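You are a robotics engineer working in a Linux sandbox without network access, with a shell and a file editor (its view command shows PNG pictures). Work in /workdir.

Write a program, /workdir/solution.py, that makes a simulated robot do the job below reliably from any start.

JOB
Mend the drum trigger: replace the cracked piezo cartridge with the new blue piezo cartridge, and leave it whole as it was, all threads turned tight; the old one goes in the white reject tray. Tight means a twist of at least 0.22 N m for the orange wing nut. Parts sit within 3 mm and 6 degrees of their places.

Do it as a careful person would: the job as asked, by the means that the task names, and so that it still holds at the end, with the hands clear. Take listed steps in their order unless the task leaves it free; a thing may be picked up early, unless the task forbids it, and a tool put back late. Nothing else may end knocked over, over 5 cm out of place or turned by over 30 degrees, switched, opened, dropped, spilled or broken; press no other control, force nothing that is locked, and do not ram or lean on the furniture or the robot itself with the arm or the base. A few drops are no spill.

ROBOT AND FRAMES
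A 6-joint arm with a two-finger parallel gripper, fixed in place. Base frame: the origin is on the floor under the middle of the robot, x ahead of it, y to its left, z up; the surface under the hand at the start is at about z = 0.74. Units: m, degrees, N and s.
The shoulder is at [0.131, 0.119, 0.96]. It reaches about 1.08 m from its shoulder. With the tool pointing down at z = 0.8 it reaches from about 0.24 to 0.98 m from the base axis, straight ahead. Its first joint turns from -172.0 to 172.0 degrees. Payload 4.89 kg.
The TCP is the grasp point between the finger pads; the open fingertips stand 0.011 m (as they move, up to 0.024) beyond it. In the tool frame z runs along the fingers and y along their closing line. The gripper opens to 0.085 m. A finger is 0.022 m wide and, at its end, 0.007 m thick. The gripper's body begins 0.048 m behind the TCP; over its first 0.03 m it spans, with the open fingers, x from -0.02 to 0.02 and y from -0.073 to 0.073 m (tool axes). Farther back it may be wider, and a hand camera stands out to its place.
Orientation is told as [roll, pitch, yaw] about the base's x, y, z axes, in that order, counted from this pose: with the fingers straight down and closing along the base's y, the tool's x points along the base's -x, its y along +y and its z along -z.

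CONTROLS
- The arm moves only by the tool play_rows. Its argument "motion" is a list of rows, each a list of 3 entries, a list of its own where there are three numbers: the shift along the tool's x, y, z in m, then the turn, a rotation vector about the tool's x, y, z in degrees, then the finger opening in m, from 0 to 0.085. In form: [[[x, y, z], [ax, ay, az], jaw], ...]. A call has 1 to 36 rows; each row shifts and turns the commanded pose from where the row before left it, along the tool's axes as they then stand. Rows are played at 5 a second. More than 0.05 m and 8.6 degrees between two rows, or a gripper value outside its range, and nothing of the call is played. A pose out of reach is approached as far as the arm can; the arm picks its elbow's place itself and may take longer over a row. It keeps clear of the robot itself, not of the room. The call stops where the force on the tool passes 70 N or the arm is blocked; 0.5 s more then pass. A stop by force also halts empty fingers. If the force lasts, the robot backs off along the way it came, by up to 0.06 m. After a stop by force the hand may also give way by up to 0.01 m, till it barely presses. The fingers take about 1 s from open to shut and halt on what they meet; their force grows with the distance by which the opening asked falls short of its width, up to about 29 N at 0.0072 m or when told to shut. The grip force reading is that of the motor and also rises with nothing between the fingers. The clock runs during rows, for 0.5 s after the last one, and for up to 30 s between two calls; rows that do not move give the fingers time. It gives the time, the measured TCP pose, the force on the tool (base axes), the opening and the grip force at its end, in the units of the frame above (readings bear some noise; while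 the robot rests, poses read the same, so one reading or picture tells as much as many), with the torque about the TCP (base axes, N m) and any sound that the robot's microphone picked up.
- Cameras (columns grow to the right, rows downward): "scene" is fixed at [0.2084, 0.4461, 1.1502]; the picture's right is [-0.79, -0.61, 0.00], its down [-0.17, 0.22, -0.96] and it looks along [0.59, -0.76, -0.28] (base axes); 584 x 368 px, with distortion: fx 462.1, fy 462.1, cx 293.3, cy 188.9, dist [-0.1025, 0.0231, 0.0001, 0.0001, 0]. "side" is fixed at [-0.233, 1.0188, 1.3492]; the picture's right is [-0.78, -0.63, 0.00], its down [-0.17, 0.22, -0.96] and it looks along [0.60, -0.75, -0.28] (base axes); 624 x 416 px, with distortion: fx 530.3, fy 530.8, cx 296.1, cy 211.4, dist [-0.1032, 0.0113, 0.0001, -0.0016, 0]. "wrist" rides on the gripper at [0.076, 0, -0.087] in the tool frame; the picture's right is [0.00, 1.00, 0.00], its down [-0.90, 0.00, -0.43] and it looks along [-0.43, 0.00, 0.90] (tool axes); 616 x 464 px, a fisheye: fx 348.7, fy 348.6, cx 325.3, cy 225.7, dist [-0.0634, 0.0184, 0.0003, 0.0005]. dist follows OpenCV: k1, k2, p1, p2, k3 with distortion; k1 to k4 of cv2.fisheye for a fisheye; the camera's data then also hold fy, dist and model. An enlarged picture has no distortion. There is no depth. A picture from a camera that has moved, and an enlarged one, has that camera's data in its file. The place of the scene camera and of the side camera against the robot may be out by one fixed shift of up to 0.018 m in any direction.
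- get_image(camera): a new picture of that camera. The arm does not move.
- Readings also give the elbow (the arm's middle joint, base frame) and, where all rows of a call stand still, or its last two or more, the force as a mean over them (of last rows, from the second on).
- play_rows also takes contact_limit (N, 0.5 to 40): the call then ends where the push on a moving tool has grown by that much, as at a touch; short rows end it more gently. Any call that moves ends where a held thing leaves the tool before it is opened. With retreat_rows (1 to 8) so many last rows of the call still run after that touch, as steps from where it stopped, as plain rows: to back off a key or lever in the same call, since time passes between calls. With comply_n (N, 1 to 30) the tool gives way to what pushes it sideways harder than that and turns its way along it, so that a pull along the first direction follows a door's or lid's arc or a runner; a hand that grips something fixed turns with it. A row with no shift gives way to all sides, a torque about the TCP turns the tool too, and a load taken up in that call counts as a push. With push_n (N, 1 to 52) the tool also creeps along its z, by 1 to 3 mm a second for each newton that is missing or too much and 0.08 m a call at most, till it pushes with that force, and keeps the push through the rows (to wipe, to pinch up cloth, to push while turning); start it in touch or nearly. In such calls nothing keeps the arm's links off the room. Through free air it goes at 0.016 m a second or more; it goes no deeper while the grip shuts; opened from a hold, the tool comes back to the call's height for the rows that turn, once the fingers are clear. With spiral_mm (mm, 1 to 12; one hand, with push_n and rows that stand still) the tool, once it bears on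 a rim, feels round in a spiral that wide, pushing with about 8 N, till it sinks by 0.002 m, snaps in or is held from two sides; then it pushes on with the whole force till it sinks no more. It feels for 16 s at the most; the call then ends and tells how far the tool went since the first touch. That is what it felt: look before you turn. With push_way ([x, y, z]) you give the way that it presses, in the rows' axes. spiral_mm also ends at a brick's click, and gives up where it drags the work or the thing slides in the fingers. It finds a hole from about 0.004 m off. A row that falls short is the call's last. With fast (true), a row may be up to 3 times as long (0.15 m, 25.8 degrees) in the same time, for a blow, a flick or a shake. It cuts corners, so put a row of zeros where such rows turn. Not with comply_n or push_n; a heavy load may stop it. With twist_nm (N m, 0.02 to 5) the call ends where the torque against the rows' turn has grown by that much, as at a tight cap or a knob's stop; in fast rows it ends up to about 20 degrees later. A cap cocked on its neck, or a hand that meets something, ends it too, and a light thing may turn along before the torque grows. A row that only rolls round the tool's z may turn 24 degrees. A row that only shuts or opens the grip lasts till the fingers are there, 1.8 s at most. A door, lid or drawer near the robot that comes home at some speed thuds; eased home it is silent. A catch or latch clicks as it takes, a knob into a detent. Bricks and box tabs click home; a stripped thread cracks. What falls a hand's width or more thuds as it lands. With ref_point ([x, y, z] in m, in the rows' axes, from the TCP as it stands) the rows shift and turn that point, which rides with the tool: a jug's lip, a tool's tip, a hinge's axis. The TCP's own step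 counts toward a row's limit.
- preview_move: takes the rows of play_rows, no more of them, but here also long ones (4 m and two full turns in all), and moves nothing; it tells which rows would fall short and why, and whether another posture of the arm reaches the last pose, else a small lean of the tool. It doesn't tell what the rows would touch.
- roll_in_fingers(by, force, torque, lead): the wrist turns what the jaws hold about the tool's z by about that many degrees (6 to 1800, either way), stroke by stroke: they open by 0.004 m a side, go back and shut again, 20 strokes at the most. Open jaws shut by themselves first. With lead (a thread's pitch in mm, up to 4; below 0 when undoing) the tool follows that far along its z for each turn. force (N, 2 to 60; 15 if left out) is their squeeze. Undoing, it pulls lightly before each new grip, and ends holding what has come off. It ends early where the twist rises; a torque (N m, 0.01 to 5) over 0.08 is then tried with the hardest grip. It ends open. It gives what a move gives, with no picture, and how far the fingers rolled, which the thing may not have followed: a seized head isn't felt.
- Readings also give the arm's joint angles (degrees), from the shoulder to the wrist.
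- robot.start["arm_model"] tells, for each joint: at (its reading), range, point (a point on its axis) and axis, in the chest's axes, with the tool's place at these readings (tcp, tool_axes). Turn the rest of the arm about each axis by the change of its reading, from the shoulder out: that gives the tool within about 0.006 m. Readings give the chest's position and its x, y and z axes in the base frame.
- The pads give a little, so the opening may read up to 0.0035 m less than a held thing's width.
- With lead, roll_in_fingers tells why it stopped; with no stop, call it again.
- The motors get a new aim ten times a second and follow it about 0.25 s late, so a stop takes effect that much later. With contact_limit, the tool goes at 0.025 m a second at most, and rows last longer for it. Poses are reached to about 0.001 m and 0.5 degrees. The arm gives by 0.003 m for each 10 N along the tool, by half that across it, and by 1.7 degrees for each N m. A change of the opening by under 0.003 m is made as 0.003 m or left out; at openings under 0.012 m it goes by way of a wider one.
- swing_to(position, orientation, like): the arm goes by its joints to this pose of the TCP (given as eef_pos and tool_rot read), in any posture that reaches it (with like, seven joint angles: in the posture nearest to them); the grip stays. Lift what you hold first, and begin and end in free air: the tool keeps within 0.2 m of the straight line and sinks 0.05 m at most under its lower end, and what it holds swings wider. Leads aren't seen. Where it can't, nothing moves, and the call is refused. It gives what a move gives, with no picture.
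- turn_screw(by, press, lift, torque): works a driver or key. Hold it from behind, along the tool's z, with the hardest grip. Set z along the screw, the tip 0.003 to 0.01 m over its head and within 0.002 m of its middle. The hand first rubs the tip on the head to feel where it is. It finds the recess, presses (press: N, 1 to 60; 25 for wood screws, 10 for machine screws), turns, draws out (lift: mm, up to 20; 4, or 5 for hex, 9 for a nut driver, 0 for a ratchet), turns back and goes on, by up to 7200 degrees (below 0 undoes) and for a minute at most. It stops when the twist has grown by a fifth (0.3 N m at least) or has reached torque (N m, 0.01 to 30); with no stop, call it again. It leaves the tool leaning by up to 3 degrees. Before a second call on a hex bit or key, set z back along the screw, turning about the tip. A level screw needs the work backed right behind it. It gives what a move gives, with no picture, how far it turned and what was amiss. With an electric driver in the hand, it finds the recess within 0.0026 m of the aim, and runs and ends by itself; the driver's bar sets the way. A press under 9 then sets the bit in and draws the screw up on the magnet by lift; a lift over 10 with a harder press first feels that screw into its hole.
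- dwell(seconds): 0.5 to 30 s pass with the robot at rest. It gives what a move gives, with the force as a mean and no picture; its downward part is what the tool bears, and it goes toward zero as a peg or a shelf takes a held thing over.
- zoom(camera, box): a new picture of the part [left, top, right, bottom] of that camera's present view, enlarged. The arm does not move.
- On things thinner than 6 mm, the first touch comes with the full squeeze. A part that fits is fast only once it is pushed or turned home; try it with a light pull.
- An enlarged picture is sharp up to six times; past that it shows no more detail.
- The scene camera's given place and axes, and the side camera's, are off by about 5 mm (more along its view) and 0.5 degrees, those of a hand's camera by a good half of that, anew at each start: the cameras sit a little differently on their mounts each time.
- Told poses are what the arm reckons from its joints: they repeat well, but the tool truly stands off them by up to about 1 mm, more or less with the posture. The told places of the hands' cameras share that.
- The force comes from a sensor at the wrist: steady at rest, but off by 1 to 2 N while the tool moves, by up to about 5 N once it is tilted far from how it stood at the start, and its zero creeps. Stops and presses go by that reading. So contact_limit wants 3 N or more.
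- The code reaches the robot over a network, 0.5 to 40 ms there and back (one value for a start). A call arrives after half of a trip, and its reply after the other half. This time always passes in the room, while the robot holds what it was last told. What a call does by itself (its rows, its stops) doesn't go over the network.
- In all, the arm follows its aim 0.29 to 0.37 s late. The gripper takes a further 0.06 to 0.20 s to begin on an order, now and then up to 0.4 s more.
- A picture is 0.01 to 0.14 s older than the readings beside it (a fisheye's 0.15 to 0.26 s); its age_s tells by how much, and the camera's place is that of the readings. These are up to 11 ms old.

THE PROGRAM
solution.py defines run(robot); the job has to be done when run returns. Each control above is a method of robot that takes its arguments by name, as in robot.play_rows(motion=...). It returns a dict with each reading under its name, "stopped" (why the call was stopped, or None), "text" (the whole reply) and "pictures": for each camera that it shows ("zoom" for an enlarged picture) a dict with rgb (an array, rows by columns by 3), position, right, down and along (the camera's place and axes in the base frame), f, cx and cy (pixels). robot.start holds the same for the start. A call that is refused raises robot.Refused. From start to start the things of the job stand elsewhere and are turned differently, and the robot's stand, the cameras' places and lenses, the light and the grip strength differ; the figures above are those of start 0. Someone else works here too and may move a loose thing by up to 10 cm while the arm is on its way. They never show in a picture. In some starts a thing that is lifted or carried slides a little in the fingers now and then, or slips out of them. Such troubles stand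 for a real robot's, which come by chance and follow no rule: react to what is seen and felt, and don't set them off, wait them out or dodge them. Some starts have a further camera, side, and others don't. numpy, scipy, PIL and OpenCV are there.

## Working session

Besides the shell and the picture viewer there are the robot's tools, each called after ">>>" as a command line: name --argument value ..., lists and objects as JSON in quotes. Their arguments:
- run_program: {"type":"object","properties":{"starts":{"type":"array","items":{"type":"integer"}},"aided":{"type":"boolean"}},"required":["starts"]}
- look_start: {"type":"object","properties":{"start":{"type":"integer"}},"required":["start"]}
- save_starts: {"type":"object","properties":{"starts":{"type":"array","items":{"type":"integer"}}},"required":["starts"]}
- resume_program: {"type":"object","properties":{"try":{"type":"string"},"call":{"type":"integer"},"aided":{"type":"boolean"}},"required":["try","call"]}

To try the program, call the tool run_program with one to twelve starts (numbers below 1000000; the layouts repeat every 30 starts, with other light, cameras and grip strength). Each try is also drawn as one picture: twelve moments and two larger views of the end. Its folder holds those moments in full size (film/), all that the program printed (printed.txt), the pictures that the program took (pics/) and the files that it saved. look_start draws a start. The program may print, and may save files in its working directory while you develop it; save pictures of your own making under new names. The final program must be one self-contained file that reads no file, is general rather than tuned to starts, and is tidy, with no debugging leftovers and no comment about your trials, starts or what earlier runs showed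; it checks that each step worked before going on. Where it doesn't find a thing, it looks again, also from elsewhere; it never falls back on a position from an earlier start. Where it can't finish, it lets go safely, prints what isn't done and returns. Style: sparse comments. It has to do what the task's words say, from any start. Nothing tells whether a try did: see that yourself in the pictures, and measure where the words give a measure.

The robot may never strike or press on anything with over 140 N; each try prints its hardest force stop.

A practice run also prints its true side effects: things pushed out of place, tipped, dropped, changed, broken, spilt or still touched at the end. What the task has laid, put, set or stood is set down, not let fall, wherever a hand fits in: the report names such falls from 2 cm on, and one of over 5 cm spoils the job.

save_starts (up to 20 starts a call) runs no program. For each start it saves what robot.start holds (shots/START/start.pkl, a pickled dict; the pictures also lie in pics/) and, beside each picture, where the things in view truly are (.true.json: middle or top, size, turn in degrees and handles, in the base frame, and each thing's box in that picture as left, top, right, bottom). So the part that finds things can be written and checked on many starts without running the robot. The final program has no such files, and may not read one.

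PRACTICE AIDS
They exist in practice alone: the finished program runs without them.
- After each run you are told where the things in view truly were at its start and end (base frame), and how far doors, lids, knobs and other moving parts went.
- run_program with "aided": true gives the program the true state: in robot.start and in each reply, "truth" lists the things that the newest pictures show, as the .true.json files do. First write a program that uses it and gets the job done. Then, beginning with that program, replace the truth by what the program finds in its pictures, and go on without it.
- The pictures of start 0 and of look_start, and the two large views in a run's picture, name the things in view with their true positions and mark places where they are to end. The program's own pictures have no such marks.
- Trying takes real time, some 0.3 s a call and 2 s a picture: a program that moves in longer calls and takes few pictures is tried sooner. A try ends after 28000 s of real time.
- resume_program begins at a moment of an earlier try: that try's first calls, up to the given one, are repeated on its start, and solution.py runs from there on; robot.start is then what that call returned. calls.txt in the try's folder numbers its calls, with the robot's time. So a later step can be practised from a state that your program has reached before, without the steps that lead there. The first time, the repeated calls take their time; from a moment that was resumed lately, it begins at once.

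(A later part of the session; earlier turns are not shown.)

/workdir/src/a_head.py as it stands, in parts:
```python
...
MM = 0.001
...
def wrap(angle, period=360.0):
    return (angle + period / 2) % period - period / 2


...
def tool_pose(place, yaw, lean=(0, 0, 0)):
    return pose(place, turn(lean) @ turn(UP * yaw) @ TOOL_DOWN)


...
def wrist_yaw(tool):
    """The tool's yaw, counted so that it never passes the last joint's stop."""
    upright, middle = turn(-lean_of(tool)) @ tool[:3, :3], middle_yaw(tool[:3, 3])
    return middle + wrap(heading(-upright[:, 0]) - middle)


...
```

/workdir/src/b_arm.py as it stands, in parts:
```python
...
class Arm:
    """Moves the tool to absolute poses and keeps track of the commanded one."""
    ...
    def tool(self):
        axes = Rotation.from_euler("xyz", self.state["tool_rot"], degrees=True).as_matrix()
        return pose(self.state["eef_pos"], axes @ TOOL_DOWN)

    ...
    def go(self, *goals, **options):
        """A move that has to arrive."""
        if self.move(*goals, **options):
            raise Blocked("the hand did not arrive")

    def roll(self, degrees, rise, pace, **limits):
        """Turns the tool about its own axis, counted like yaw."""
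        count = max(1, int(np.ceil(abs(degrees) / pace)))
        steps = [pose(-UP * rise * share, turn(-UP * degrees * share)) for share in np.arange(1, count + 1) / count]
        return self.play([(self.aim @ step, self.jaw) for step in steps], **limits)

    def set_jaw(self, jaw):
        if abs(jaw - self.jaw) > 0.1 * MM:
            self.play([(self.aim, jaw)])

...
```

```bash
cd /workdir; cat src/b_arm.py
```

```text
# ---------------------------------------------------------------- arm

def rows_through(start, waypoints):
    """Rows of play_rows for absolute waypoints, and the pose at which these rounded rows end."""
    rows = []
    for goal, jaw in waypoints:
        move = inverse(start) @ goal
        shift, spin = np.round(move[:3, 3], 4), np.round(turn_vector(move[:3, :3]), 1)
        rows.append([shift.tolist(), spin.tolist(), round(float(jaw), 4)])
        start = start @ pose(shift, turn(spin))
    return rows, start


def stations(start, end, step, degrees=7.5):
    angle = length(lean_of(end) - lean_of(start)) + abs(wrist_yaw(end) - wrist_yaw(start))
    count = int(np.ceil(max(1, length(end[:3, 3] - start[:3, 3]) / step, angle / degrees) - 1e-6))
    return [between(start, end, (i + 1) / count) for i in range(count)]


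class Arm:
    """Moves the tool to absolute poses and keeps track of the commanded one."""

    def __init__(self, robot):
        self.robot = robot
        self.state = robot.start
        self.aim = self.tool
        self.jaw = min(self.width, WIDEST)
        self.load_width = None

    @property
    def tool(self):
        axes = Rotation.from_euler("xyz", self.state["tool_rot"], degrees=True).as_matrix()
        return pose(self.state["eef_pos"], axes @ TOOL_DOWN)

    @property
    def width(self):
        return self.state["width"]

    def play(self, waypoints, **limits):
        """Plays the waypoints; returns why the arm stopped short of the last one, or None."""
        for first in range(0, len(waypoints), 36):
            rows, end = rows_through(self.aim, waypoints[first:first + 36])
            self.state = self.robot.play_rows(motion=rows, **limits)
            self.jaw = rows[-1][2]
            stop = self.state["stopped"] or ("out of reach" if "out of reach" in self.state["text"] else None)
            self.aim = self.tool if stop or "push_n" in limits else end
            if self.load_width and (self.width < self.load_width - 4 * MM or "left the tool" in str(stop)):
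                raise Slipped("it slipped out of the fingers")
            if stop:
                return stop
        return None

    def move(self, *goals, step=0.03, rest=0, **limits):
        poses = [self.aim]
        for goal in goals:
            poses += stations(poses[-1], goal, step)
        return self.play([(tool, self.jaw) for tool in poses[1:] + poses[-1:] * rest], **limits)

    def go(self, *goals, **options):
        """A move that has to arrive."""
        if self.move(*goals, **options):
            raise Blocked("the hand did not arrive")

    def roll(self, degrees, rise, pace, **limits):
        """Turns the tool about its own axis, counted like yaw."""
        count = max(1, int(np.ceil(abs(degrees) / pace)))
        steps = [pose(-UP * rise * share, turn(-UP * degrees * share)) for share in np.arange(1, count + 1) / count]
        return self.play([(self.aim @ step, self.jaw) for step in steps], **limits)

    def set_jaw(self, jaw):
        if abs(jaw - self.jaw) > 0.1 * MM:
            self.play([(self.aim, jaw)])

    def settle(self, goal, within=0.45 * MM, **limits):
        """Goes to goal and takes out most of the error that the joints leave; returns why it stopped, or None."""
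        stop = self.move(goal, step=0.01, rest=2, **limits)
        for _ in range(3):
            miss = goal[:3, 3] - self.tool[:3, 3]
            if stop or length(miss[:2]) < within:
                break
            stop = self.move(shifted(self.aim, 0.7 * miss * [1, 1, 0]), rest=2, **limits)
        return stop

    def twist(self):
        """The torque about the vertical at rest, as a mean of several readings."""
        readings = []
        for _ in range(5):
            self.state = self.robot.dwell(seconds=0.5)
            readings.append(self.state["wrist_torque"][2])
        return np.mean(readings)

    def reaches(self, goal):
        """Whether the arm gets to goal; for a leaning tool, also away from it again."""
        upright = length(lean_of(goal)) < 5
        if abs(wrist_yaw(goal) - middle_yaw(goal[:3, 3])) > WRIST_RANGE:
            return False
        if upright and 0.45 < length(goal[:2, 3]) < 0.85 and goal[2, 3] < 1:
            return True
        path = stations(self.aim, goal, 0.1, 30)
        if not upright:
            path += [backed(goal, APPROACH), shifted(backed(goal, APPROACH), UP * 0.08), shifted(goal, UP * 0.08)]
        rows, _ = rows_through(self.aim, [(tool, self.jaw) for tool in path])
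        return "would fall short" not in self.robot.preview_move(motion=rows)
```

```bash
cd /workdir; ls runs/023_start26 | grep -v '^v[0-9]' ; wc -l runs/023_start26/calls.txt; awk '{print}' runs/023_start26/calls.txt | grep -n -E ' (7[89][0-9]|8[0-2][0-9]|9[1-5][0-9])\.[0-9]' | cut -c1-160 | head -120; grep -v confirm runs/023_start26/log.txt | awk -F'|' '$1>780 && $1<1060' | cut -c1-200
```

```text
calls.txt
film
film.png
log.txt
nut.txt
pics
printed.txt
solution.py
795 runs/023_start26/calls.txt
469:469 780.6 s play_rows
470:470 780.6 s get_image
471:471 784.4 s play_rows
472:472 784.4 s zoom
473:473 784.5 s zoom
474:474 790.7 s play_rows
475:475 792.4 s play_rows
476:476 792.4 s zoom
477:477 793.5 s play_rows
478:478 797.0 s play_rows
479:479 797.0 s zoom
480:480 798.4 s play_rows
481:481 799.7 s play_rows
482:482 801.0 s play_rows
483:483 802.3 s play_rows
484:484 803.8 s play_rows
485:485 805.3 s play_rows
486:486 806.3 s dwell
487:487 807.3 s dwell
488:488 808.3 s dwell
489:489 809.4 s dwell
490:490 810.4 s dwell
491:491 811.3 s play_rows
492:492 812.2 s play_rows
493:493 813.7 s play_rows
494:494 814.6 s play_rows
495:495 816.9 s play_rows
496:496 818.8 s play_rows
497:497 819.7 s play_rows
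498:498 822.1 s play_rows
499:499 823.8 s play_rows
500:500 824.7 s play_rows
501:501 827.0 s play_rows
502:502 828.5 s play_rows
503:503 829.4 s play_rows
549:549 911.4 s play_rows
550:550 913.1 s play_rows
551:551 916.9 s play_rows
552:552 918.4 s play_rows
553:553 919.3 s play_rows
554:554 921.7 s play_rows
555:555 923.2 s play_rows
556:556 926.4 s play_rows
557:557 927.7 s play_rows
558:558 928.7 s dwell
559:559 929.7 s dwell
560:560 930.7 s dwell
561:561 931.7 s dwell
562:562 932.8 s dwell
563:563 934.1 s play_rows
564:564 935.1 s dwell
565:565 936.1 s dwell
566:566 937.1 s dwell
567:567 938.1 s dwell
568:568 939.1 s dwell
569:569 940.4 s play_rows
570:570 941.5 s dwell
571:571 942.5 s dwell
572:572 943.5 s dwell
573:573 944.5 s dwell
574:574 945.5 s dwell
575:575 946.8 s play_rows
576:576 947.8 s dwell
577:577 948.8 s dwell
578:578 949.9 s dwell
579:579 950.9 s dwell
580:580 951.9 s dwell
581:581 953.2 s play_rows
582:582 954.2 s dwell
583:583 955.2 s dwell
584:584 956.2 s dwell
585:585 957.2 s dwell
586:586 958.2 s dwell
587:587 959.6 s play_rows
  784| 682  tighten first
  784| 682   close_on first grasp(yaw92 lean0 w16.0 o36 sq1)
  804| 694   turn_home first
  810| 697      twist 0.01 yaw 91 z 845.7 w 48.1
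  926| 800      stop {'twist_nm': 0.22} stopped in row 8: the torque grew by the at [760.8 -66.4 840.1] 13.1 goal [762.6 -65.9 841.9] F [-0.2, -0.5, 1.2] Tz -0.12 w 0.0156
  933| 817      twist 0.10 yaw -0 z 840.0 w 16.1
  939| 834      twist 0.16 yaw -14 z 840.0 w 16.1
  946| 849      twist 0.18 yaw -28 z 840.0 w 16.1
  952| 868      twist 0.11 yaw -42 z 839.9 w 16.1
  958| 886      twist 0.18 yaw -56 z 839.9 w 16.1
  965| 902      twist 0.22 yaw -70 z 839.9 w 16.1
  971| 918      twist 0.21 yaw -84 z 839.9 w 16.1
  984| 933      twist 0.02 yaw 106 z 841.9 w 15.6
  991| 942      twist 0.63 yaw 92 z 841.6 w 16.3
  991| 942   > turn_home first = 0.62
 1007| 954   > inspect first [763 -65 825] = True #86 sup 0.98 0.97 0.83 0.96 [762.8 -65.0 825.3] t0.0 y119.6
 1007| 954  take_stock
 1016| 960  install second
 1016| 960   close_on second grasp(yaw91 lean0 w16.0 o36 sq1)
 1035| 971   > take second =  offset [-0.4 -0.0 16.6] t179.7 y0.2
 1035| 971   seat second
 1040| 976    > check_grip =  #93 sup 0.96 [765.5 -208.7 854.0] t0.1 y-88.8 offset [-0.4 0.1 16.7] t179.7 y0.1
 1044| 979      stop {'contact_limit': 4} stopped in row 7: the force on the tool  at [ 765.2 -208.8  847.7] 91.3 goal [ 764.7 -209.2  844.8] F [0.6, 0.1, 1.8] Tz 0.0 w 0.0161
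 1049| 982  take_stock
 1058| 989  tighten second
 1058| 989   close_on second grasp(yaw91 lean0 w16.0 o36 sq1)
```

```bash
cd /workdir; cat exp.py | head -60; echo ------; cat exp2.py | head -80; echo -----; cat xlib.py | head -80; cat runs/023_start26/printed.txt
```

```text
import pickle
LOG=open('log.txt','w')
def log(*a): print(*a,file=LOG,flush=True)
def run(robot):
    a=Arm(robot);rng=np.random.default_rng(0)
    e=lambda g:((a.tool[:3,3]-g[:3,3])*1000).round(1).tolist()+turn_vector(a.tool[:3,:3]@g[:3,:3].T).round(1).tolist()
    for i in range(10):
        g=tool_pose([.7+rng.uniform(-.03,.03),rng.uniform(-.1,.1),.90],90)
        a.go(shifted(g,[-.06,0,0]),g);e0=e(g);a.go(g,rest=2);e1=e(g);t=a.state['time']
        a.settle(g);e2=e(g);t=a.state['time']-t
        a.move(shifted(a.aim,[0,0,-.012]),step=.003,contact_limit=4)
        log(e0[:3],e1,e2,round(t),e(shifted(g,[0,0,-.012])))
    D=[]
    def shot(name,p,rad,yaw,lean=(0,0,0),h=.075):
        T=tool_pose(p,yaw,lean);T=T@pose([-.022,0,-h])
        if a.move(at_height(a.aim,max(a.aim[2,3],T[2,3],.9)),at_height(T,max(T[2,3],.9)),T,rest=2,jaw=.085): log('stop',name,yaw,lean,a.state['stopped'])
        w=robot.get_image(camera='wrist') if not D else None
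        if w: D.append(('w',w,a.state));log(list(w.keys()))
        c=D[0][1]['pictures']['wrist'];A=np.array([[0,1,0],[-0.9027,0,-0.4301],[-0.4301,0,0.9027]])
        q=A@(apply(inverse(a.tool),p)-[.076,0,-.087]);th=np.arctan2(np.hypot(*q[:2]),q[2]);uv=unit(q[:2])*th*c['f']+[c['cx'],c['cy']];hw=max(52,rad/np.linalg.norm(q)*c['f'])
        r=robot.zoom(camera='wrist',box=[int(max(0,uv[0]-hw)),int(max(0,uv[1]-hw)),int(min(616,uv[0]+hw)),int(min(464,uv[1]+hw))]);D.append((name,r,a.state))
    for yaw,lean,h in ((90,(0,0,0),.11),(0,(0,0,0),.11),(-90,(0,0,0),.11),(0,(0,-20,0),.12),(-150,(0,0,0),.16),(0,(0,0,0),.18)):
        shot('base',np.array([.765,-.09,.78]),.11,yaw,lean,h)
    for name,p,rad in (('ring',[.765,-.09,.765],.03),('stud',[.765,-.018,.81],.035),('nut',[.66,-.06,.758],.025),('new',[.605,-.114,.757],.028),('cap',[.63,.081,.758],.032),('plate',[.721,.14,.753],.1),('pad',[.801,.139,.756],.1),('tray',[.795,-.315,.76],.075)):
        for yaw,lean in ((90,(0,0,0)),(0,(0,-20,0)),(-90,(0,0,0))):
            shot(name,np.array(p),rad,yaw,lean,.11 if name=='ring' else .075)
    pickle.dump(D,open('D.pkl','wb'))
------
import pickle
def run(robot):
    L=open('log.txt','w');arm=Arm(robot);D=[]
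    for g in (tool_pose([.6,-.1,.9],30),tool_pose([1.05,-.1,.8],30),tool_pose([.9,-.35,.78],90),tool_pose([.6,-.1,.78],0,[0,-60,0]),tool_pose([.6,-.1,.78],0,[0,60,0]),tool_pose([.6,.1,.78],90,[60,0,0]),tool_pose([.6,.1,.78],-90,[-60,0,0]),tool_pose([.3,.0,.78],0,[0,-60,0])):
        rows,_=rows_through(arm.aim,[(t,.085) for t in stations(arm.aim,g,.1,30)]);r=robot.preview_move(motion=rows);print(list(r),r['stopped'],r['text'],file=L)
    arm.go(tool_pose([.65,.1,.9],0),rest=2)
    for j in (.085,.064,.044,.034,.016,0):
        arm.set_jaw(j);arm.go(arm.aim,rest=2);D.append((robot.get_image(camera='wrist'),robot.zoom(camera='wrist',box=[170,150,480,460]),arm.state))
    for b in ([0,0,616,464],[-20,-20,300,300],[100.5,100.5,500.5,200]):
        try: r=robot.zoom(camera='wrist',box=b);p=r['pictures']['zoom'];print(b,p['rgb'].shape,p['f'],p['cx'],p['cy'],r['text'][:200],file=L)
        except robot.Refused as e: print(b,'refused',e,file=L)
    arm.roll(180,.0005);print(arm.state['text'],file=L);arm.roll(100);print(arm.state['stopped'],arm.state['text'],file=L)
    arm.roll(-100);print(arm.state['stopped'],arm.state['text'],file=L)
    print(robot.dwell(seconds=.5)['text'],file=L)
    pickle.dump(D,open('D.pkl','wb'))
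-----
import numpy as np, cv2, os, pickle
from scipy.spatial.transform import Rotation as Rot
R0=np.diag([-1.,1,-1])
def toolR(rpy): return Rot.from_euler('xyz',rpy,degrees=True).as_matrix()@R0
LOG=open('log.txt','w')
def log(*a): print(*a,file=LOG,flush=True)
class X:
    def __init__(s,robot):
        s.rb=robot;s.r=robot.start;s.jaw=0.085;s.n=0
        s.P=np.array(s.r['eef_pos']);s.R=toolR(s.r['tool_rot'])
    def show(s,tag=''):
        r=s.r;ex=[l[:150] for l in r['text'].split('\n') if l!=r['stopped'] and l.split(':')[0] not in ('mean force','time','eef_pos','tool_rot','force','wrist_torque','width','grip_force','joint angles','elbow','chest position','chest axes',"joints allow a turn about the tool's z of")]
        F=r.get('mean force',r.get('mean_force',r['force']))
        log(tag,'%.1f %.1f %.1f'%tuple(np.array(r['eef_pos'])*1000),'y',r['tool_rot'][2],'F %.1f %.1f %.1f'%tuple(F),'Tz',r['wrist_torque'][2],'w %.1f'%(r['width']*1000),r['grip_force'],(r['stopped'] or '')[:50],*ex)
    def sync(s): s.P=np.array(s.r['eef_pos']);s.R=toolR(s.r['tool_rot'])
    def rows(s,rows,tag='',**k):
        s.r=s.rb.play_rows(motion=[[list(map(float,a)),list(map(float,b)),float(c)] for a,b,c in rows],**k)
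        if tag is not None: s.show(tag)
        if s.r['stopped']: s.sync()
        else:
            for a,b,c in rows:
                s.P=s.P+s.R@np.array(a,float);s.R=s.R@Rot.from_rotvec(b,degrees=True).as_matrix()
        return s.r
    def go(s,p,rpy=(0,0,0),jaw=None,step=0.03,tag='go',still=0,**k):
        if jaw is not None: s.jaw=jaw
        P,R=s.P,s.R;R1=toolR(rpy) if rpy is not None else R
        rv=Rot.from_matrix(R.T@R1).as_rotvec(degrees=True);d=np.array(p)-P
        n=int(max(1,np.ceil(np.linalg.norm(d)/step),np.ceil(np.linalg.norm(rv)/8)))
        rows=[]
        for i in range(n):
            rows.append([R.T@d/n,rv/n,s.jaw]);R=R@Rot.from_rotvec(rv/n,degrees=True).as_matrix()
        rows+=[[[0,0,0],[0,0,0],s.jaw]]*still
        return s.rows(rows,tag,**k)
    def dz(s,d,step=0.002,tag='dz',**k): return s.go(s.P+[0,0,d],None,step=step,tag=tag,**k)
    def grip(s,jaw,tag='grip'):
        s.jaw=jaw;return s.rows([[[0,0,0],[0,0,0],jaw]],tag)
    def roll(s,deg,dz=0,step=24,tag='roll',**k):
        n=int(np.ceil(abs(deg)/step))
        return s.rows([[[0,0,dz/n],[0,0,deg/n],s.jaw]]*n,tag,**k)
    def truth(s,name=None,cam='scene'):
        r=s.rb.get_image(camera=cam)
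        t=r['truth'];t=t['things'] if isinstance(t,dict) else t
        out=[x for x in t if name is None or name in x['name']]
        for x in out: log('   TRUE',x['name'],x.get('centre'),x.get('yaw'),x.get('tilt'))
        return out
    def proj(s,pts):
        c=s.rb.start['pictures']['wrist'] if 'wrist' in s.rb.start['pictures'] else dict(f=348.7,cx=325.3,cy=225.7,dist=[-0.0634,0.0184,0.0003,0.0005])
        P=np.array(s.r['eef_pos']);R=toolR(s.r['tool_rot'])
        A=np.array([[0,1,0],[-0.9027,0,-0.4301],[-0.4301,0,0.9027]])
        q=((np.array(pts)-P)@R-[0.076,0,-0.087])@A.T
        r=np.hypot(q[:,0],q[:,1]);th=np.arctan2(r,q[:,2]);k=c['dist']
        td=th*(1+k[0]*th**2+k[1]*th**4+k[2]*th**6+k[3]*th**8)
        return q[:,:2]/r[:,None]*td[:,None]*c['f']+[c['cx'],c['cy']]
    def zoom(s,p,rad):
        uv=s.proj([np.array(p)+rad*np.array(d) for d in ((1,0,0),(-1,0,0),(0,1,0),(0,-1,0))])
        c=uv.mean(0);h=np.abs(uv-c).max()
        b=[int(max(0,c[0]-h)),int(max(0,c[1]-h)),int(min(616,c[0]+h)),int(min(464,c[1]+h))]
        r=s.rb.zoom(camera='wrist',box=b);log('zoom',b,r['text'][:40]);return r
    def true(s,*names):
        t=[a for a in s.rb.get_image(camera='scene')['truth'] if any(n in a['name'] for n in names)]
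        log('    true',[(a['name'][:8],a['centre'],a['yaw'],a['tilt']) for a in t])
The first wing nut is tightened to 0.62 N m.
The second wing nut is tightened to 0.59 N m.
The trigger is mended and the cracked cartridge is in the tray.
```

```bash
cd /workdir
cat > exp3.py <<'E'

LOG=open('log.txt','w')
def log(*a): print(*a,file=LOG,flush=True)
def run(robot):
    arm=Arm(robot); arm.jaw=0
    def tr():
        t=robot.get_image(camera='scene')['truth']
        return [(a['name'][:10],a['centre'],a['yaw'],a['tilt']) for a in t if 'nut' in a['name'] or 'trigger' in a['name'] or 'base' in a['name']]
    def st(): s=arm.state; return 'yaw %.1f z %.1f T %.2f F %s w %.1f g %.0f'%(s['tool_rot'][2],s['eef_pos'][2]*1e3,s['wrist_torque'][2],s['force'],s['width']*1e3,s['grip_force'])
    log(robot.get_image(camera='scene')['truth'])
    log(st(),tr())
    arm.aim=tool_pose(arm.tool[:3,3],wrist_yaw(arm.tool))
    for i in range(14):
        arm.roll(-14,-14/360*MM,5); log('move',st(),tr())
        R=[]
        for k in range(5):
            arm.state=robot.dwell(seconds=.5); R.append(arm.state['wrist_torque'][2])
        log('   rest',R,st(),tr())
E
cat src/a_head.py src/b_arm.py exp3.py > solution.py; grep -n "class Slipped\|class Blocked\|WIDEST =" src/*.py
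```

```text
src/a_head.py:17:WIDEST = 0.085
src/a_head.py:26:class Slipped(Setback):
src/a_head.py:30:class Blocked(Setback):
```

>>> resume_program --try "023_start26" --call 555 --aided true

```text
start 26: the program ran to its end; ended at 1014 s after 114 calls; force stops 0; side effects: dt pad is still touched; dt nut0 is still touched; picture: runs/024_start26/film.png
truly, at the start (base frame, m): blue piezo cartridge middle [0.606, -0.308, 0.757], turned -179.0 degrees; yellow cushion cap middle [0.765, -0.14, 0.784], turned -90.0 degrees; strike plate middle [0.765, -0.14, 0.798], turned -90.0 degrees; black rubber pad middle [0.765, -0.14, 0.809], turned -90.0 degrees; orange wing nut middle [0.765, -0.068, 0.825], turned -90.0 degrees; orange wing nut middle [0.765, -0.212, 0.825], turned -90.0 degrees; scrap top [0.795, -0.365, 0.753], turned -90.0 degrees
truly, at the end (base frame, m): blue piezo cartridge middle [0.764, -0.138, 0.771], turned -177.0 degrees; yellow cushion cap middle [0.763, -0.139, 0.784], turned -89.0 degrees; strike plate middle [0.763, -0.139, 0.798], turned -88.0 degrees; black rubber pad middle [0.764, -0.139, 0.809], turned -88.0 degrees; orange wing nut middle [0.761, -0.066, 0.824], turned -78.0 degrees; orange wing nut middle [0.715, -0.288, 0.758], turned 91.0 degrees; cracked piezo cartridge middle [0.795, -0.365, 0.761], turned -90.0 degrees; scrap top [0.795, -0.365, 0.753], turned -90.0 degrees; trigger base middle [0.763, -0.138, 0.791], turned -88.0 degrees; repair board middle [0.735, -0.14, 0.744], turned -90.0 degrees; trigger leaflet middle [1.066, -0.131, 0.873], turned -104.0 degrees; white reject tray middle [0.795, -0.365, 0.76], turned -90.0 degrees
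truly, parts that move: brown carton left bottom flap turns from 90 (shut) to 0 (open) degrees: 0 at the start, 0 to 0 on the way, 0 at the end; brown carton front bottom flap turns from 90 (shut) to 0 (open) degrees: 0 at the start, 0 to 0 on the way, 0 at the end; brown carton back bottom flap turns from 90 (shut) to 0 (open) degrees: 0 at the start, 0 to 0 on the way, 0 at the end
```

```bash
cd /workdir; cp final_v1.py solution.py; tail -n +2 runs/024_start26/log.txt | cut -c1-330
```

```text
yaw 91.6 z 840.4 T 0.00 F [0.4, -0.6, 1.7] w 16.1 g 30 [('orange win', [0.761, -0.067, 0.825], 94.0, 0), ('orange win', [0.715, -0.288, 0.758], 91.0, 0), ('trigger ba', [0.764, -0.138, 0.791], -88.0, 0), ('trigger le', [1.066, -0.131, 0.873], -104.0, 0)]
move yaw 77.6 z 840.3 T 0.05 F [0.7, -0.5, 3.7] w 16.1 g 30 [('orange win', [0.761, -0.067, 0.825], 80.0, 0), ('orange win', [0.715, -0.288, 0.758], 91.0, 0), ('trigger ba', [0.764, -0.138, 0.791], -88.0, 0), ('trigger le', [1.066, -0.131, 0.873], -104.0, 0)]
   rest [0.03, 0.03, 0.01, 0.01, -0.02] yaw 77.6 z 840.3 T -0.02 F [1.3, -0.5, 3.4] w 16.1 g 30 [('orange win', [0.761, -0.067, 0.825], 80.0, 0), ('orange win', [0.715, -0.288, 0.758], 91.0, 0), ('trigger ba', [0.764, -0.138, 0.791], -88.0, 0), ('trigger le', [1.066, -0.131, 0.873], -104.0, 0)]
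move yaw 63.9 z 840.3 T 0.04 F [0.5, -0.3, 4.0] w 16.1 g 30 [('orange win', [0.761, -0.067, 0.825], 67.0, 0), ('orange win', [0.715, -0.288, 0.758], 91.0, 0), ('trigger ba', [0.764, -0.138, 0.791], -88.0, 0), ('trigger le', [1.066, -0.131, 0.873], -104.0, 0)]
   rest [0.02, 0.02, 0.02, 0.01, -0.01] yaw 63.8 z 840.3 T -0.01 F [0.3, 0.2, 3.0] w 16.1 g 30 [('orange win', [0.761, -0.067, 0.825], 66.0, 0), ('orange win', [0.715, -0.288, 0.758], 91.0, 0), ('trigger ba', [0.764, -0.138, 0.791], -88.0, 0), ('trigger le', [1.066, -0.131, 0.873], -104.0, 0)]
move yaw 49.9 z 840.3 T 0.12 F [0.4, -0.5, 0.8] w 16.1 g 30 [('orange win', [0.761, -0.067, 0.825], 53.0, 0), ('orange win', [0.715, -0.288, 0.758], 91.0, 0), ('trigger ba', [0.764, -0.138, 0.791], -88.0, 0), ('trigger le', [1.066, -0.131, 0.873], -104.0, 0)]
   rest [0.06, 0.0, -0.02, -0.04, -0.03] yaw 49.6 z 840.3 T -0.03 F [-0.4, 0.3, 1.8] w 16.1 g 29 [('orange win', [0.761, -0.067, 0.825], 54.0, 0), ('orange win', [0.715, -0.288, 0.758], 91.0, 0), ('trigger ba', [0.764, -0.138, 0.791], -88.0, 0), ('trigger le', [1.066, -0.131, 0.873], -104.0, 0)]
move yaw 36.1 z 840.2 T 0.14 F [1.1, 0.4, 1.3] w 15.6 g 30 [('orange win', [0.761, -0.067, 0.825], 50.0, 0), ('orange win', [0.715, -0.288, 0.758], 91.0, 0), ('trigger ba', [0.764, -0.138, 0.791], -88.0, 0), ('trigger le', [1.066, -0.131, 0.873], -104.0, 0)]
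   rest [-0.01, -0.01, 0.01, -0.01, 0.04] yaw 35.9 z 840.2 T 0.04 F [0.1, 0.7, 2.1] w 15.6 g 29 [('orange win', [0.761, -0.067, 0.825], 50.0, 0), ('orange win', [0.715, -0.288, 0.758], 91.0, 0), ('trigger ba', [0.764, -0.138, 0.791], -88.0, 0), ('trigger le', [1.066, -0.131, 0.873], -104.0, 0)]
move yaw 22.0 z 840.2 T 0.21 F [0.2, -1.2, 0.8] w 16.1 g 30 [('orange win', [0.761, -0.067, 0.825], 46.0, 0), ('orange win', [0.715, -0.288, 0.758], 91.0, 0), ('trigger ba', [0.764, -0.138, 0.791], -88.0, 0), ('trigger le', [1.066, -0.131, 0.873], -104.0, 0)]
   rest [0.07, 0.04, 0.18, 0.03, 0.03] yaw 21.7 z 840.2 T 0.03 F [-0.1, -0.3, 0.6] w 16.1 g 30 [('orange win', [0.761, -0.067, 0.825], 45.0, 0), ('orange win', [0.715, -0.288, 0.758], 91.0, 0), ('trigger ba', [0.764, -0.138, 0.791], -88.0, 0), ('trigger le', [1.066, -0.131, 0.873], -104.0, 0)]
move yaw 8.2 z 840.2 T 0.07 F [-1.0, 0.4, 0.4] w 16.1 g 30 [('orange win', [0.761, -0.067, 0.825], 32.0, 0), ('orange win', [0.715, -0.288, 0.758], 91.0, 0), ('trigger ba', [0.764, -0.138, 0.791], -88.0, 0), ('trigger le', [1.066, -0.131, 0.873], -104.0, 0)]
   rest [0.16, 0.07, 0.14, 0.11, 0.08] yaw 8.1 z 840.2 T 0.08 F [-0.7, 0.5, 1.0] w 16.1 g 30 [('orange win', [0.761, -0.067, 0.825], 32.0, 0), ('orange win', [0.715, -0.288, 0.758], 91.0, 0), ('trigger ba', [0.764, -0.138, 0.791], -88.0, 0), ('trigger le', [1.066, -0.131, 0.873], -104.0, 0)]
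move yaw -5.9 z 840.2 T 0.26 F [0.5, 0.8, 1.1] w 16.1 g 30 [('orange win', [0.761, -0.067, 0.825], 18.0, 0), ('orange win', [0.715, -0.288, 0.758], 91.0, 0), ('trigger ba', [0.764, -0.138, 0.791], -88.0, 0), ('trigger le', [1.066, -0.131, 0.873], -104.0, 0)]
   rest [0.14, 0.0, 0.08, 0.04, -0.02] yaw -6.2 z 840.2 T -0.02 F [0.0, -0.7, 1.7] w 16.1 g 30 [('orange win', [0.761, -0.067, 0.825], 18.0, 0), ('orange win', [0.715, -0.288, 0.758], 91.0, 0), ('trigger ba', [0.764, -0.138, 0.791], -88.0, 0), ('trigger le', [1.066, -0.131, 0.873], -104.0, 0)]
move yaw -19.7 z 840.1 T 0.32 F [0.7, 0.3, 1.1] w 16.1 g 29 [('orange win', [0.761, -0.067, 0.825], 4.0, 0), ('orange win', [0.715, -0.288, 0.758], 91.0, 0), ('trigger ba', [0.764, -0.138, 0.791], -88.0, 0), ('trigger le', [1.066, -0.131, 0.873], -104.0, 0)]
   rest [0.33, 0.13, 0.04, 0.1, 0.12] yaw -20.1 z 840.2 T 0.12 F [-0.6, -0.5, 1.1] w 16.1 g 30 [('orange win', [0.761, -0.067, 0.825], 4.0, 0), ('orange win', [0.715, -0.288, 0.758], 91.0, 0), ('trigger ba', [0.764, -0.138, 0.791], -88.0, 0), ('trigger le', [1.066, -0.131, 0.873], -104.0, 0)]
move yaw -33.7 z 840.1 T 0.31 F [1.7, -0.5, 0.1] w 16.1 g 30 [('orange win', [0.761, -0.067, 0.825], -8.0, 0), ('orange win', [0.715, -0.288, 0.758], 91.0, 0), ('trigger ba', [0.764, -0.138, 0.791], -88.0, 0), ('trigger le', [1.066, -0.131, 0.873], -104.0, 0)]
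   rest [0.24, 0.1, 0.09, 0.2, 0.15] yaw -34.0 z 840.1 T 0.15 F [0.1, 0.5, 0.2] w 16.1 g 30 [('orange win', [0.761, -0.067, 0.825], -9.0, 0), ('orange win', [0.715, -0.288, 0.758], 91.0, 0), ('trigger ba', [0.764, -0.138, 0.791], -88.0, 0), ('trigger le', [1.066, -0.131, 0.873], -104.0, 0)]
move yaw -47.8 z 840.1 T 0.39 F [-0.1, 0.9, 1.1] w 16.1 g 30 [('orange win', [0.761, -0.067, 0.825], -22.0, 0), ('orange win', [0.715, -0.288, 0.758], 91.0, 0), ('trigger ba', [0.764, -0.138, 0.791], -88.0, 0), ('trigger le', [1.066, -0.131, 0.873], -104.0, 0)]
   rest [0.27, 0.18, 0.11, 0.16, 0.15] yaw -48.2 z 840.1 T 0.15 F [0.5, -0.6, 0.7] w 16.1 g 30 [('orange win', [0.761, -0.067, 0.825], -23.0, 0), ('orange win', [0.715, -0.288, 0.758], 91.0, 0), ('trigger ba', [0.764, -0.138, 0.791], -88.0, 0), ('trigger le', [1.066, -0.131, 0.873], -104.0, 0)]
move yaw -61.4 z 840.1 T 0.47 F [0.1, 0.0, 0.7] w 16.1 g 30 [('orange win', [0.761, -0.066, 0.825], -36.0, 0), ('orange win', [0.715, -0.288, 0.758], 91.0, 0), ('trigger ba', [0.764, -0.138, 0.791], -88.0, 0), ('trigger le', [1.066, -0.131, 0.873], -104.0, 0)]
   rest [0.28, 0.27, 0.19, 0.13, 0.16] yaw -61.9 z 840.0 T 0.16 F [0.2, 0.8, 0.2] w 16.1 g 30 [('orange win', [0.761, -0.066, 0.825], -36.0, 0), ('orange win', [0.715, -0.288, 0.758], 91.0, 0), ('trigger ba', [0.764, -0.138, 0.791], -88.0, 0), ('trigger le', [1.066, -0.131, 0.873], -104.0, 0)]
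move yaw -75.8 z 840.1 T 0.26 F [-0.2, 0.0, 1.5] w 16.1 g 30 [('orange win', [0.761, -0.066, 0.825], -50.0, 0), ('orange win', [0.715, -0.288, 0.758], 91.0, 0), ('trigger ba', [0.764, -0.138, 0.791], -88.0, 0), ('trigger le', [1.066, -0.131, 0.873], -104.0, 0)]
   rest [0.24, 0.16, 0.27, 0.21, 0.23] yaw -76.0 z 840.0 T 0.23 F [-0.7, 0.9, 1.1] w 16.1 g 29 [('orange win', [0.761, -0.066, 0.825], -50.0, 0), ('orange win', [0.715, -0.288, 0.758], 91.0, 0), ('trigger ba', [0.763, -0.138, 0.791], -88.0, 0), ('trigger le', [1.066, -0.131, 0.873], -104.0, 0)]
move yaw -89.3 z 840.0 T 0.52 F [-1.1, 1.7, 5.1] w 16.3 g 30 [('orange win', [0.761, -0.066, 0.825], -63.0, 0), ('orange win', [0.715, -0.288, 0.758], 91.0, 0), ('trigger ba', [0.764, -0.138, 0.791], -88.0, 0), ('trigger le', [1.066, -0.131, 0.873], -104.0, 0)]
   rest [0.36, 0.29, 0.27, 0.21, 0.22] yaw -89.8 z 839.9 T 0.22 F [-0.3, 1.1, 2.7] w 16.1 g 29 [('orange win', [0.761, -0.066, 0.825], -64.0, 0), ('orange win', [0.715, -0.288, 0.758], 91.0, 0), ('trigger ba', [0.763, -0.138, 0.791], -88.0, 0), ('trigger le', [1.066, -0.131, 0.873], -104.0, 0)]
move yaw -103.2 z 840.0 T 0.45 F [1.2, 0.2, 1.4] w 16.3 g 30 [('orange win', [0.761, -0.066, 0.825], -77.0, 0), ('orange win', [0.715, -0.288, 0.758], 91.0, 0), ('trigger ba', [0.763, -0.138, 0.791], -88.0, 0), ('trigger le', [1.066, -0.131, 0.873], -104.0, 0)]
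   rest [0.33, 0.45, 0.34, 0.18, 0.31] yaw -103.8 z 839.9 T 0.31 F [-0.9, -0.2, 2.2] w 16.1 g 30 [('orange win', [0.761, -0.066, 0.824], -78.0, 0), ('orange win', [0.715, -0.288, 0.758], 91.0, 0), ('trigger ba', [0.763, -0.138, 0.791], -88.0, 0), ('trigger le', [1.066, -0.131, 0.873], -104.0, 0)]
```

```bash
cd /workdir; cat > exp3.py <<'E'

LOG=open('log.txt','w')
def log(*a): print(*a,file=LOG,flush=True)
def run(robot):
    arm=Arm(robot); arm.jaw=0
    def tr():
        t=robot.get_image(camera='scene')['truth']
        return [(a['centre'],a['yaw']) for a in t if ('nut' in a['name'] and a['centre'][2]>.8) or 'base' in a['name']]
    def st():
        s=arm.state
        ex=[l[:100] for l in s['text'].split('\n') if 'sound' in l or 'crack' in l]
        return 'yaw %.1f z %.1f T %.2f F %s w %.1f %s'%(s['tool_rot'][2],s['eef_pos'][2]*1e3,s['wrist_torque'][2],s['force'],s['width']*1e3,ex)
    log(st(),tr())
    arm.aim=tool_pose(arm.tool[:3,3],wrist_yaw(arm.tool))
    for stroke in range(2):
        for i in range(18 if stroke==0 else 10):
            arm.roll(-14,-14/360*MM,5); a=st()
            R=[]
            for k in range(5):
                arm.state=robot.dwell(seconds=.5); R.append(arm.state['wrist_torque'][2])
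            log(a,'rest',R,tr())
        arm.set_jaw(.048)
        t=[a for a in robot.get_image(camera='scene')['truth'] if 'nut' in a['name'] and a['centre'][2]>.8][0]
        y=wrap(t['yaw']-70,180)+70
        arm.roll(y-wrist_yaw(arm.aim),0,22); arm.go(tool_pose([*t['centre'][:2],.8405],y),rest=2); arm.set_jaw(0)
        log('regrip',st(),tr())
E
cat src/a_head.py src/b_arm.py exp3.py > solution.py
```

```text
(no output)
```

>>> resume_program --try "023_start26" --call 555 --aided true

```text
start 26: the program ran to its end; ended at 1118 s after 209 calls; force stops 0; side effects: dt base was pushed out of place; dt nut0 is still touched; picture: runs/025_start26/film.png
truly, at the start (base frame, m): blue piezo cartridge middle [0.606, -0.308, 0.757], turned -179.0 degrees; yellow cushion cap middle [0.765, -0.14, 0.784], turned -90.0 degrees; strike plate middle [0.765, -0.14, 0.798], turned -90.0 degrees; black rubber pad middle [0.765, -0.14, 0.809], turned -90.0 degrees; orange wing nut middle [0.765, -0.068, 0.825], turned -90.0 degrees; orange wing nut middle [0.765, -0.212, 0.825], turned -90.0 degrees; scrap top [0.795, -0.365, 0.753], turned -90.0 degrees
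truly, at the end (base frame, m): yellow cushion cap middle [0.697, -0.028, 0.784], turned 148.0 degrees; strike plate middle [0.697, -0.029, 0.798], turned 148.0 degrees; black rubber pad middle [0.696, -0.03, 0.809], turned 148.0 degrees; orange wing nut middle [0.759, -0.067, 0.825], turned 118.0 degrees; orange wing nut middle [0.715, -0.288, 0.758], turned 91.0 degrees; cracked piezo cartridge middle [0.795, -0.364, 0.761], turned -90.0 degrees; scrap top [0.795, -0.364, 0.753], turned -90.0 degrees; trigger base middle [0.698, -0.03, 0.791], turned 148.0 degrees; repair board middle [0.736, -0.139, 0.744], turned -90.0 degrees; trigger leaflet middle [1.066, -0.131, 0.873], turned -104.0 degrees; white reject tray middle [0.795, -0.364, 0.76], turned -90.0 degrees
```

```bash
cd /workdir; cp final_v1.py solution.py; cat runs/025_start26/log.txt | cut -c1-230
```

```text
yaw 91.6 z 840.4 T 0.00 F [0.4, -0.6, 1.7] w 16.1 [] [([0.761, -0.067, 0.825], 94.0), ([0.764, -0.138, 0.791], -88.0)]
yaw 78.0 z 840.3 T 0.05 F [0.0, -0.6, 2.9] w 16.1 [] rest [0.03, 0.02, 0.0, 0.01, 0.0] [([0.761, -0.067, 0.825], 81.0), ([0.764, -0.138, 0.791], -88.0)]
yaw 63.9 z 840.3 T 0.05 F [0.4, -0.6, 3.7] w 16.1 [] rest [0.03, 0.03, 0.02, 0.02, 0.0] [([0.761, -0.067, 0.825], 66.0), ([0.764, -0.138, 0.791], -88.0)]
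yaw 49.9 z 840.2 T 0.03 F [-0.8, -1.5, 1.4] w 16.1 [] rest [0.03, 0.01, 0.02, 0.01, -0.01] [([0.761, -0.067, 0.825], 53.0), ([0.764, -0.138, 0.791], -88.0)]
yaw 35.8 z 840.3 T 0.07 F [1.9, 0.4, 1.1] w 15.6 [] rest [-0.07, -0.03, -0.06, -0.06, -0.06] [([0.761, -0.067, 0.825], 44.0), ([0.764, -0.138, 0.791], -88.0)]
yaw 22.0 z 840.2 T 0.07 F [1.6, -1.0, 0.4] w 15.6 [] rest [0.02, 0.04, -0.02, 0.01, 0.09] [([0.761, -0.067, 0.825], 40.0), ([0.764, -0.138, 0.791], -88.0)]
yaw 8.2 z 840.2 T 0.17 F [-0.2, -1.3, 1.2] w 16.1 [] rest [0.04, 0.13, 0.14, 0.04, 0.08] [([0.761, -0.067, 0.825], 32.0), ([0.764, -0.138, 0.791], -88.0)]
yaw -5.8 z 840.2 T 0.23 F [-0.1, -0.8, 1.0] w 16.1 [] rest [0.05, 0.17, 0.06, 0.16, 0.12] [([0.761, -0.067, 0.825], 18.0), ([0.764, -0.138, 0.791], -88.0)]
yaw -19.8 z 840.2 T 0.21 F [-0.4, 0.1, 0.9] w 16.1 [] rest [0.16, 0.14, 0.03, 0.08, 0.24] [([0.761, -0.067, 0.825], 4.0), ([0.764, -0.138, 0.791], -88.0)]
yaw -33.8 z 840.1 T 0.33 F [-0.4, 0.1, 0.0] w 16.1 [] rest [0.3, 0.2, 0.21, 0.11, 0.11] [([0.761, -0.066, 0.825], -9.0), ([0.764, -0.138, 0.791], -88.0)]
yaw -47.5 z 840.1 T 0.40 F [1.1, 0.4, 0.5] w 16.1 [] rest [0.23, 0.22, 0.22, 0.18, 0.19] [([0.761, -0.066, 0.825], -22.0), ([0.764, -0.138, 0.791], -88.0)]
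yaw -61.9 z 840.0 T 0.28 F [0.3, -0.8, 1.0] w 16.1 [] rest [0.29, 0.16, 0.17, 0.25, 0.2] [([0.761, -0.066, 0.825], -37.0), ([0.763, -0.138, 0.791], -88.0)]
yaw -75.7 z 840.0 T 0.33 F [0.8, 0.6, 0.8] w 16.1 [] rest [0.36, 0.25, 0.18, 0.14, 0.09] [([0.761, -0.066, 0.825], -50.0), ([0.763, -0.138, 0.791], -88.0)]
yaw -89.5 z 840.0 T 0.38 F [0.0, -0.5, 1.1] w 16.1 [] rest [0.27, 0.24, 0.27, 0.21, 0.1] [([0.761, -0.066, 0.825], -65.0), ([0.763, -0.138, 0.791], -88.0)]
yaw -103.3 z 839.8 T 0.48 F [1.1, 2.0, 0.8] w 16.3 [] rest [0.51, 0.51, 0.36, 0.29, 0.19] [([0.761, -0.066, 0.825], -77.0), ([0.764, -0.138, 0.791], -88.0)]
yaw -117.2 z 839.7 T 0.57 F [2.2, 0.7, 0.4] w 16.3 [] rest [0.27, 0.2, 0.31, 0.16, 0.15] [([0.761, -0.066, 0.825], -92.0), ([0.763, -0.138, 0.791], -88.0)]
yaw -131.3 z 840.0 T 0.48 F [5.2, -1.4, 0.5] w 16.3 [] rest [0.35, 0.31, 0.35, 0.44, 0.48] [([0.762, -0.067, 0.825], -105.0), ([0.757, -0.139, 0.791], -94.0)]
yaw -144.9 z 840.1 T 0.86 F [4.4, -1.1, 0.7] w 16.8 [] rest [0.76, 0.68, 0.84, 0.55, 0.47] [([0.761, -0.067, 0.825], -118.0), ([0.757, -0.139, 0.791], -94.0)]
yaw -158.5 z 839.6 T 0.91 F [2.9, -4.6, 0.2] w 16.8 [] rest [0.73, 0.78, 0.88, 0.65, 0.62] [([0.762, -0.067, 0.825], -131.0), ([0.748, -0.138, 0.791], -101.0)]
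regrip yaw 49.0 z 840.1 T 0.03 F [1.5, 0.4, 1.3] w 16.1 [] [([0.761, -0.067, 0.824], -131.0), ([0.747, -0.138, 0.791], -101.0)]
yaw 35.3 z 840.1 T 0.12 F [-0.4, -0.2, 1.0] w 15.6 [] rest [-0.02, 0.04, -0.01, -0.01, -0.01] [([0.761, -0.067, 0.825], -131.0), ([0.747, -0.138, 0.791], -101.0)]
yaw 22.2 z 840.1 T 0.61 F [0.5, 0.2, 1.2] w 16.3 [] rest [0.49, 0.48, 0.33, 0.43, 0.45] [([0.762, -0.067, 0.824], -131.0), ([0.747, -0.137, 0.791], -101.0)]
yaw 8.8 z 839.8 T 0.70 F [4.0, -3.0, 0.1] w 17.3 [] rest [0.77, 0.87, 0.67, 0.75, 0.63] [([0.762, -0.07, 0.825], -143.0), ([0.734, -0.136, 0.791], -113.0)]
yaw -5.4 z 840.0 T 0.74 F [1.3, -7.2, 0.6] w 17.3 [] rest [0.69, 0.77, 0.65, 0.64, 0.59] [([0.762, -0.07, 0.825], -158.0), ([0.717, -0.127, 0.791], -128.0)]
yaw -19.4 z 840.0 T 0.90 F [-0.7, -4.3, 2.3] w 17.3 [] rest [0.95, 0.76, 0.73, 0.71, 0.73] [([0.762, -0.07, 0.825], -171.0), ([0.705, -0.115, 0.791], -142.0)]
yaw -33.6 z 840.0 T 0.82 F [-1.1, -5.5, 0.8] w 17.3 [] rest [0.74, 0.71, 0.65, 0.73, 0.71] [([0.761, -0.07, 0.825], 175.0), ([0.696, -0.1, 0.791], -155.0)]
yaw -47.6 z 839.9 T 0.77 F [-5.5, -5.7, 0.9] w 17.3 [] rest [0.66, 0.73, 0.69, 0.84, 0.7] [([0.76, -0.07, 0.825], 161.0), ([0.69, -0.083, 0.791], -170.0)]
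yaw -61.6 z 840.1 T 0.82 F [-9.0, -3.1, 2.8] w 17.3 [] rest [0.68, 0.56, 0.65, 0.62, 0.61] [([0.76, -0.07, 0.825], 146.0), ([0.688, -0.064, 0.791], 176.0)]
yaw -75.4 z 839.9 T 0.81 F [-6.3, -1.3, 0.7] w 17.3 [] rest [0.7, 0.65, 0.73, 0.67, 0.7] [([0.759, -0.069, 0.825], 132.0), ([0.691, -0.047, 0.791], 162.0)]
yaw -89.7 z 840.0 T 0.75 F [-9.5, 1.5, 1.5] w 17.3 [] rest [0.6, 0.68, 0.64, 0.66, 0.56] [([0.759, -0.067, 0.825], 118.0), ([0.697, -0.03, 0.791], 148.0)]
regrip yaw 118.1 z 840.1 T -0.01 F [0.8, -0.7, 0.8] w 16.1 [] [([0.759, -0.067, 0.825], 118.0), ([0.698, -0.03, 0.791], 148.0)]
```

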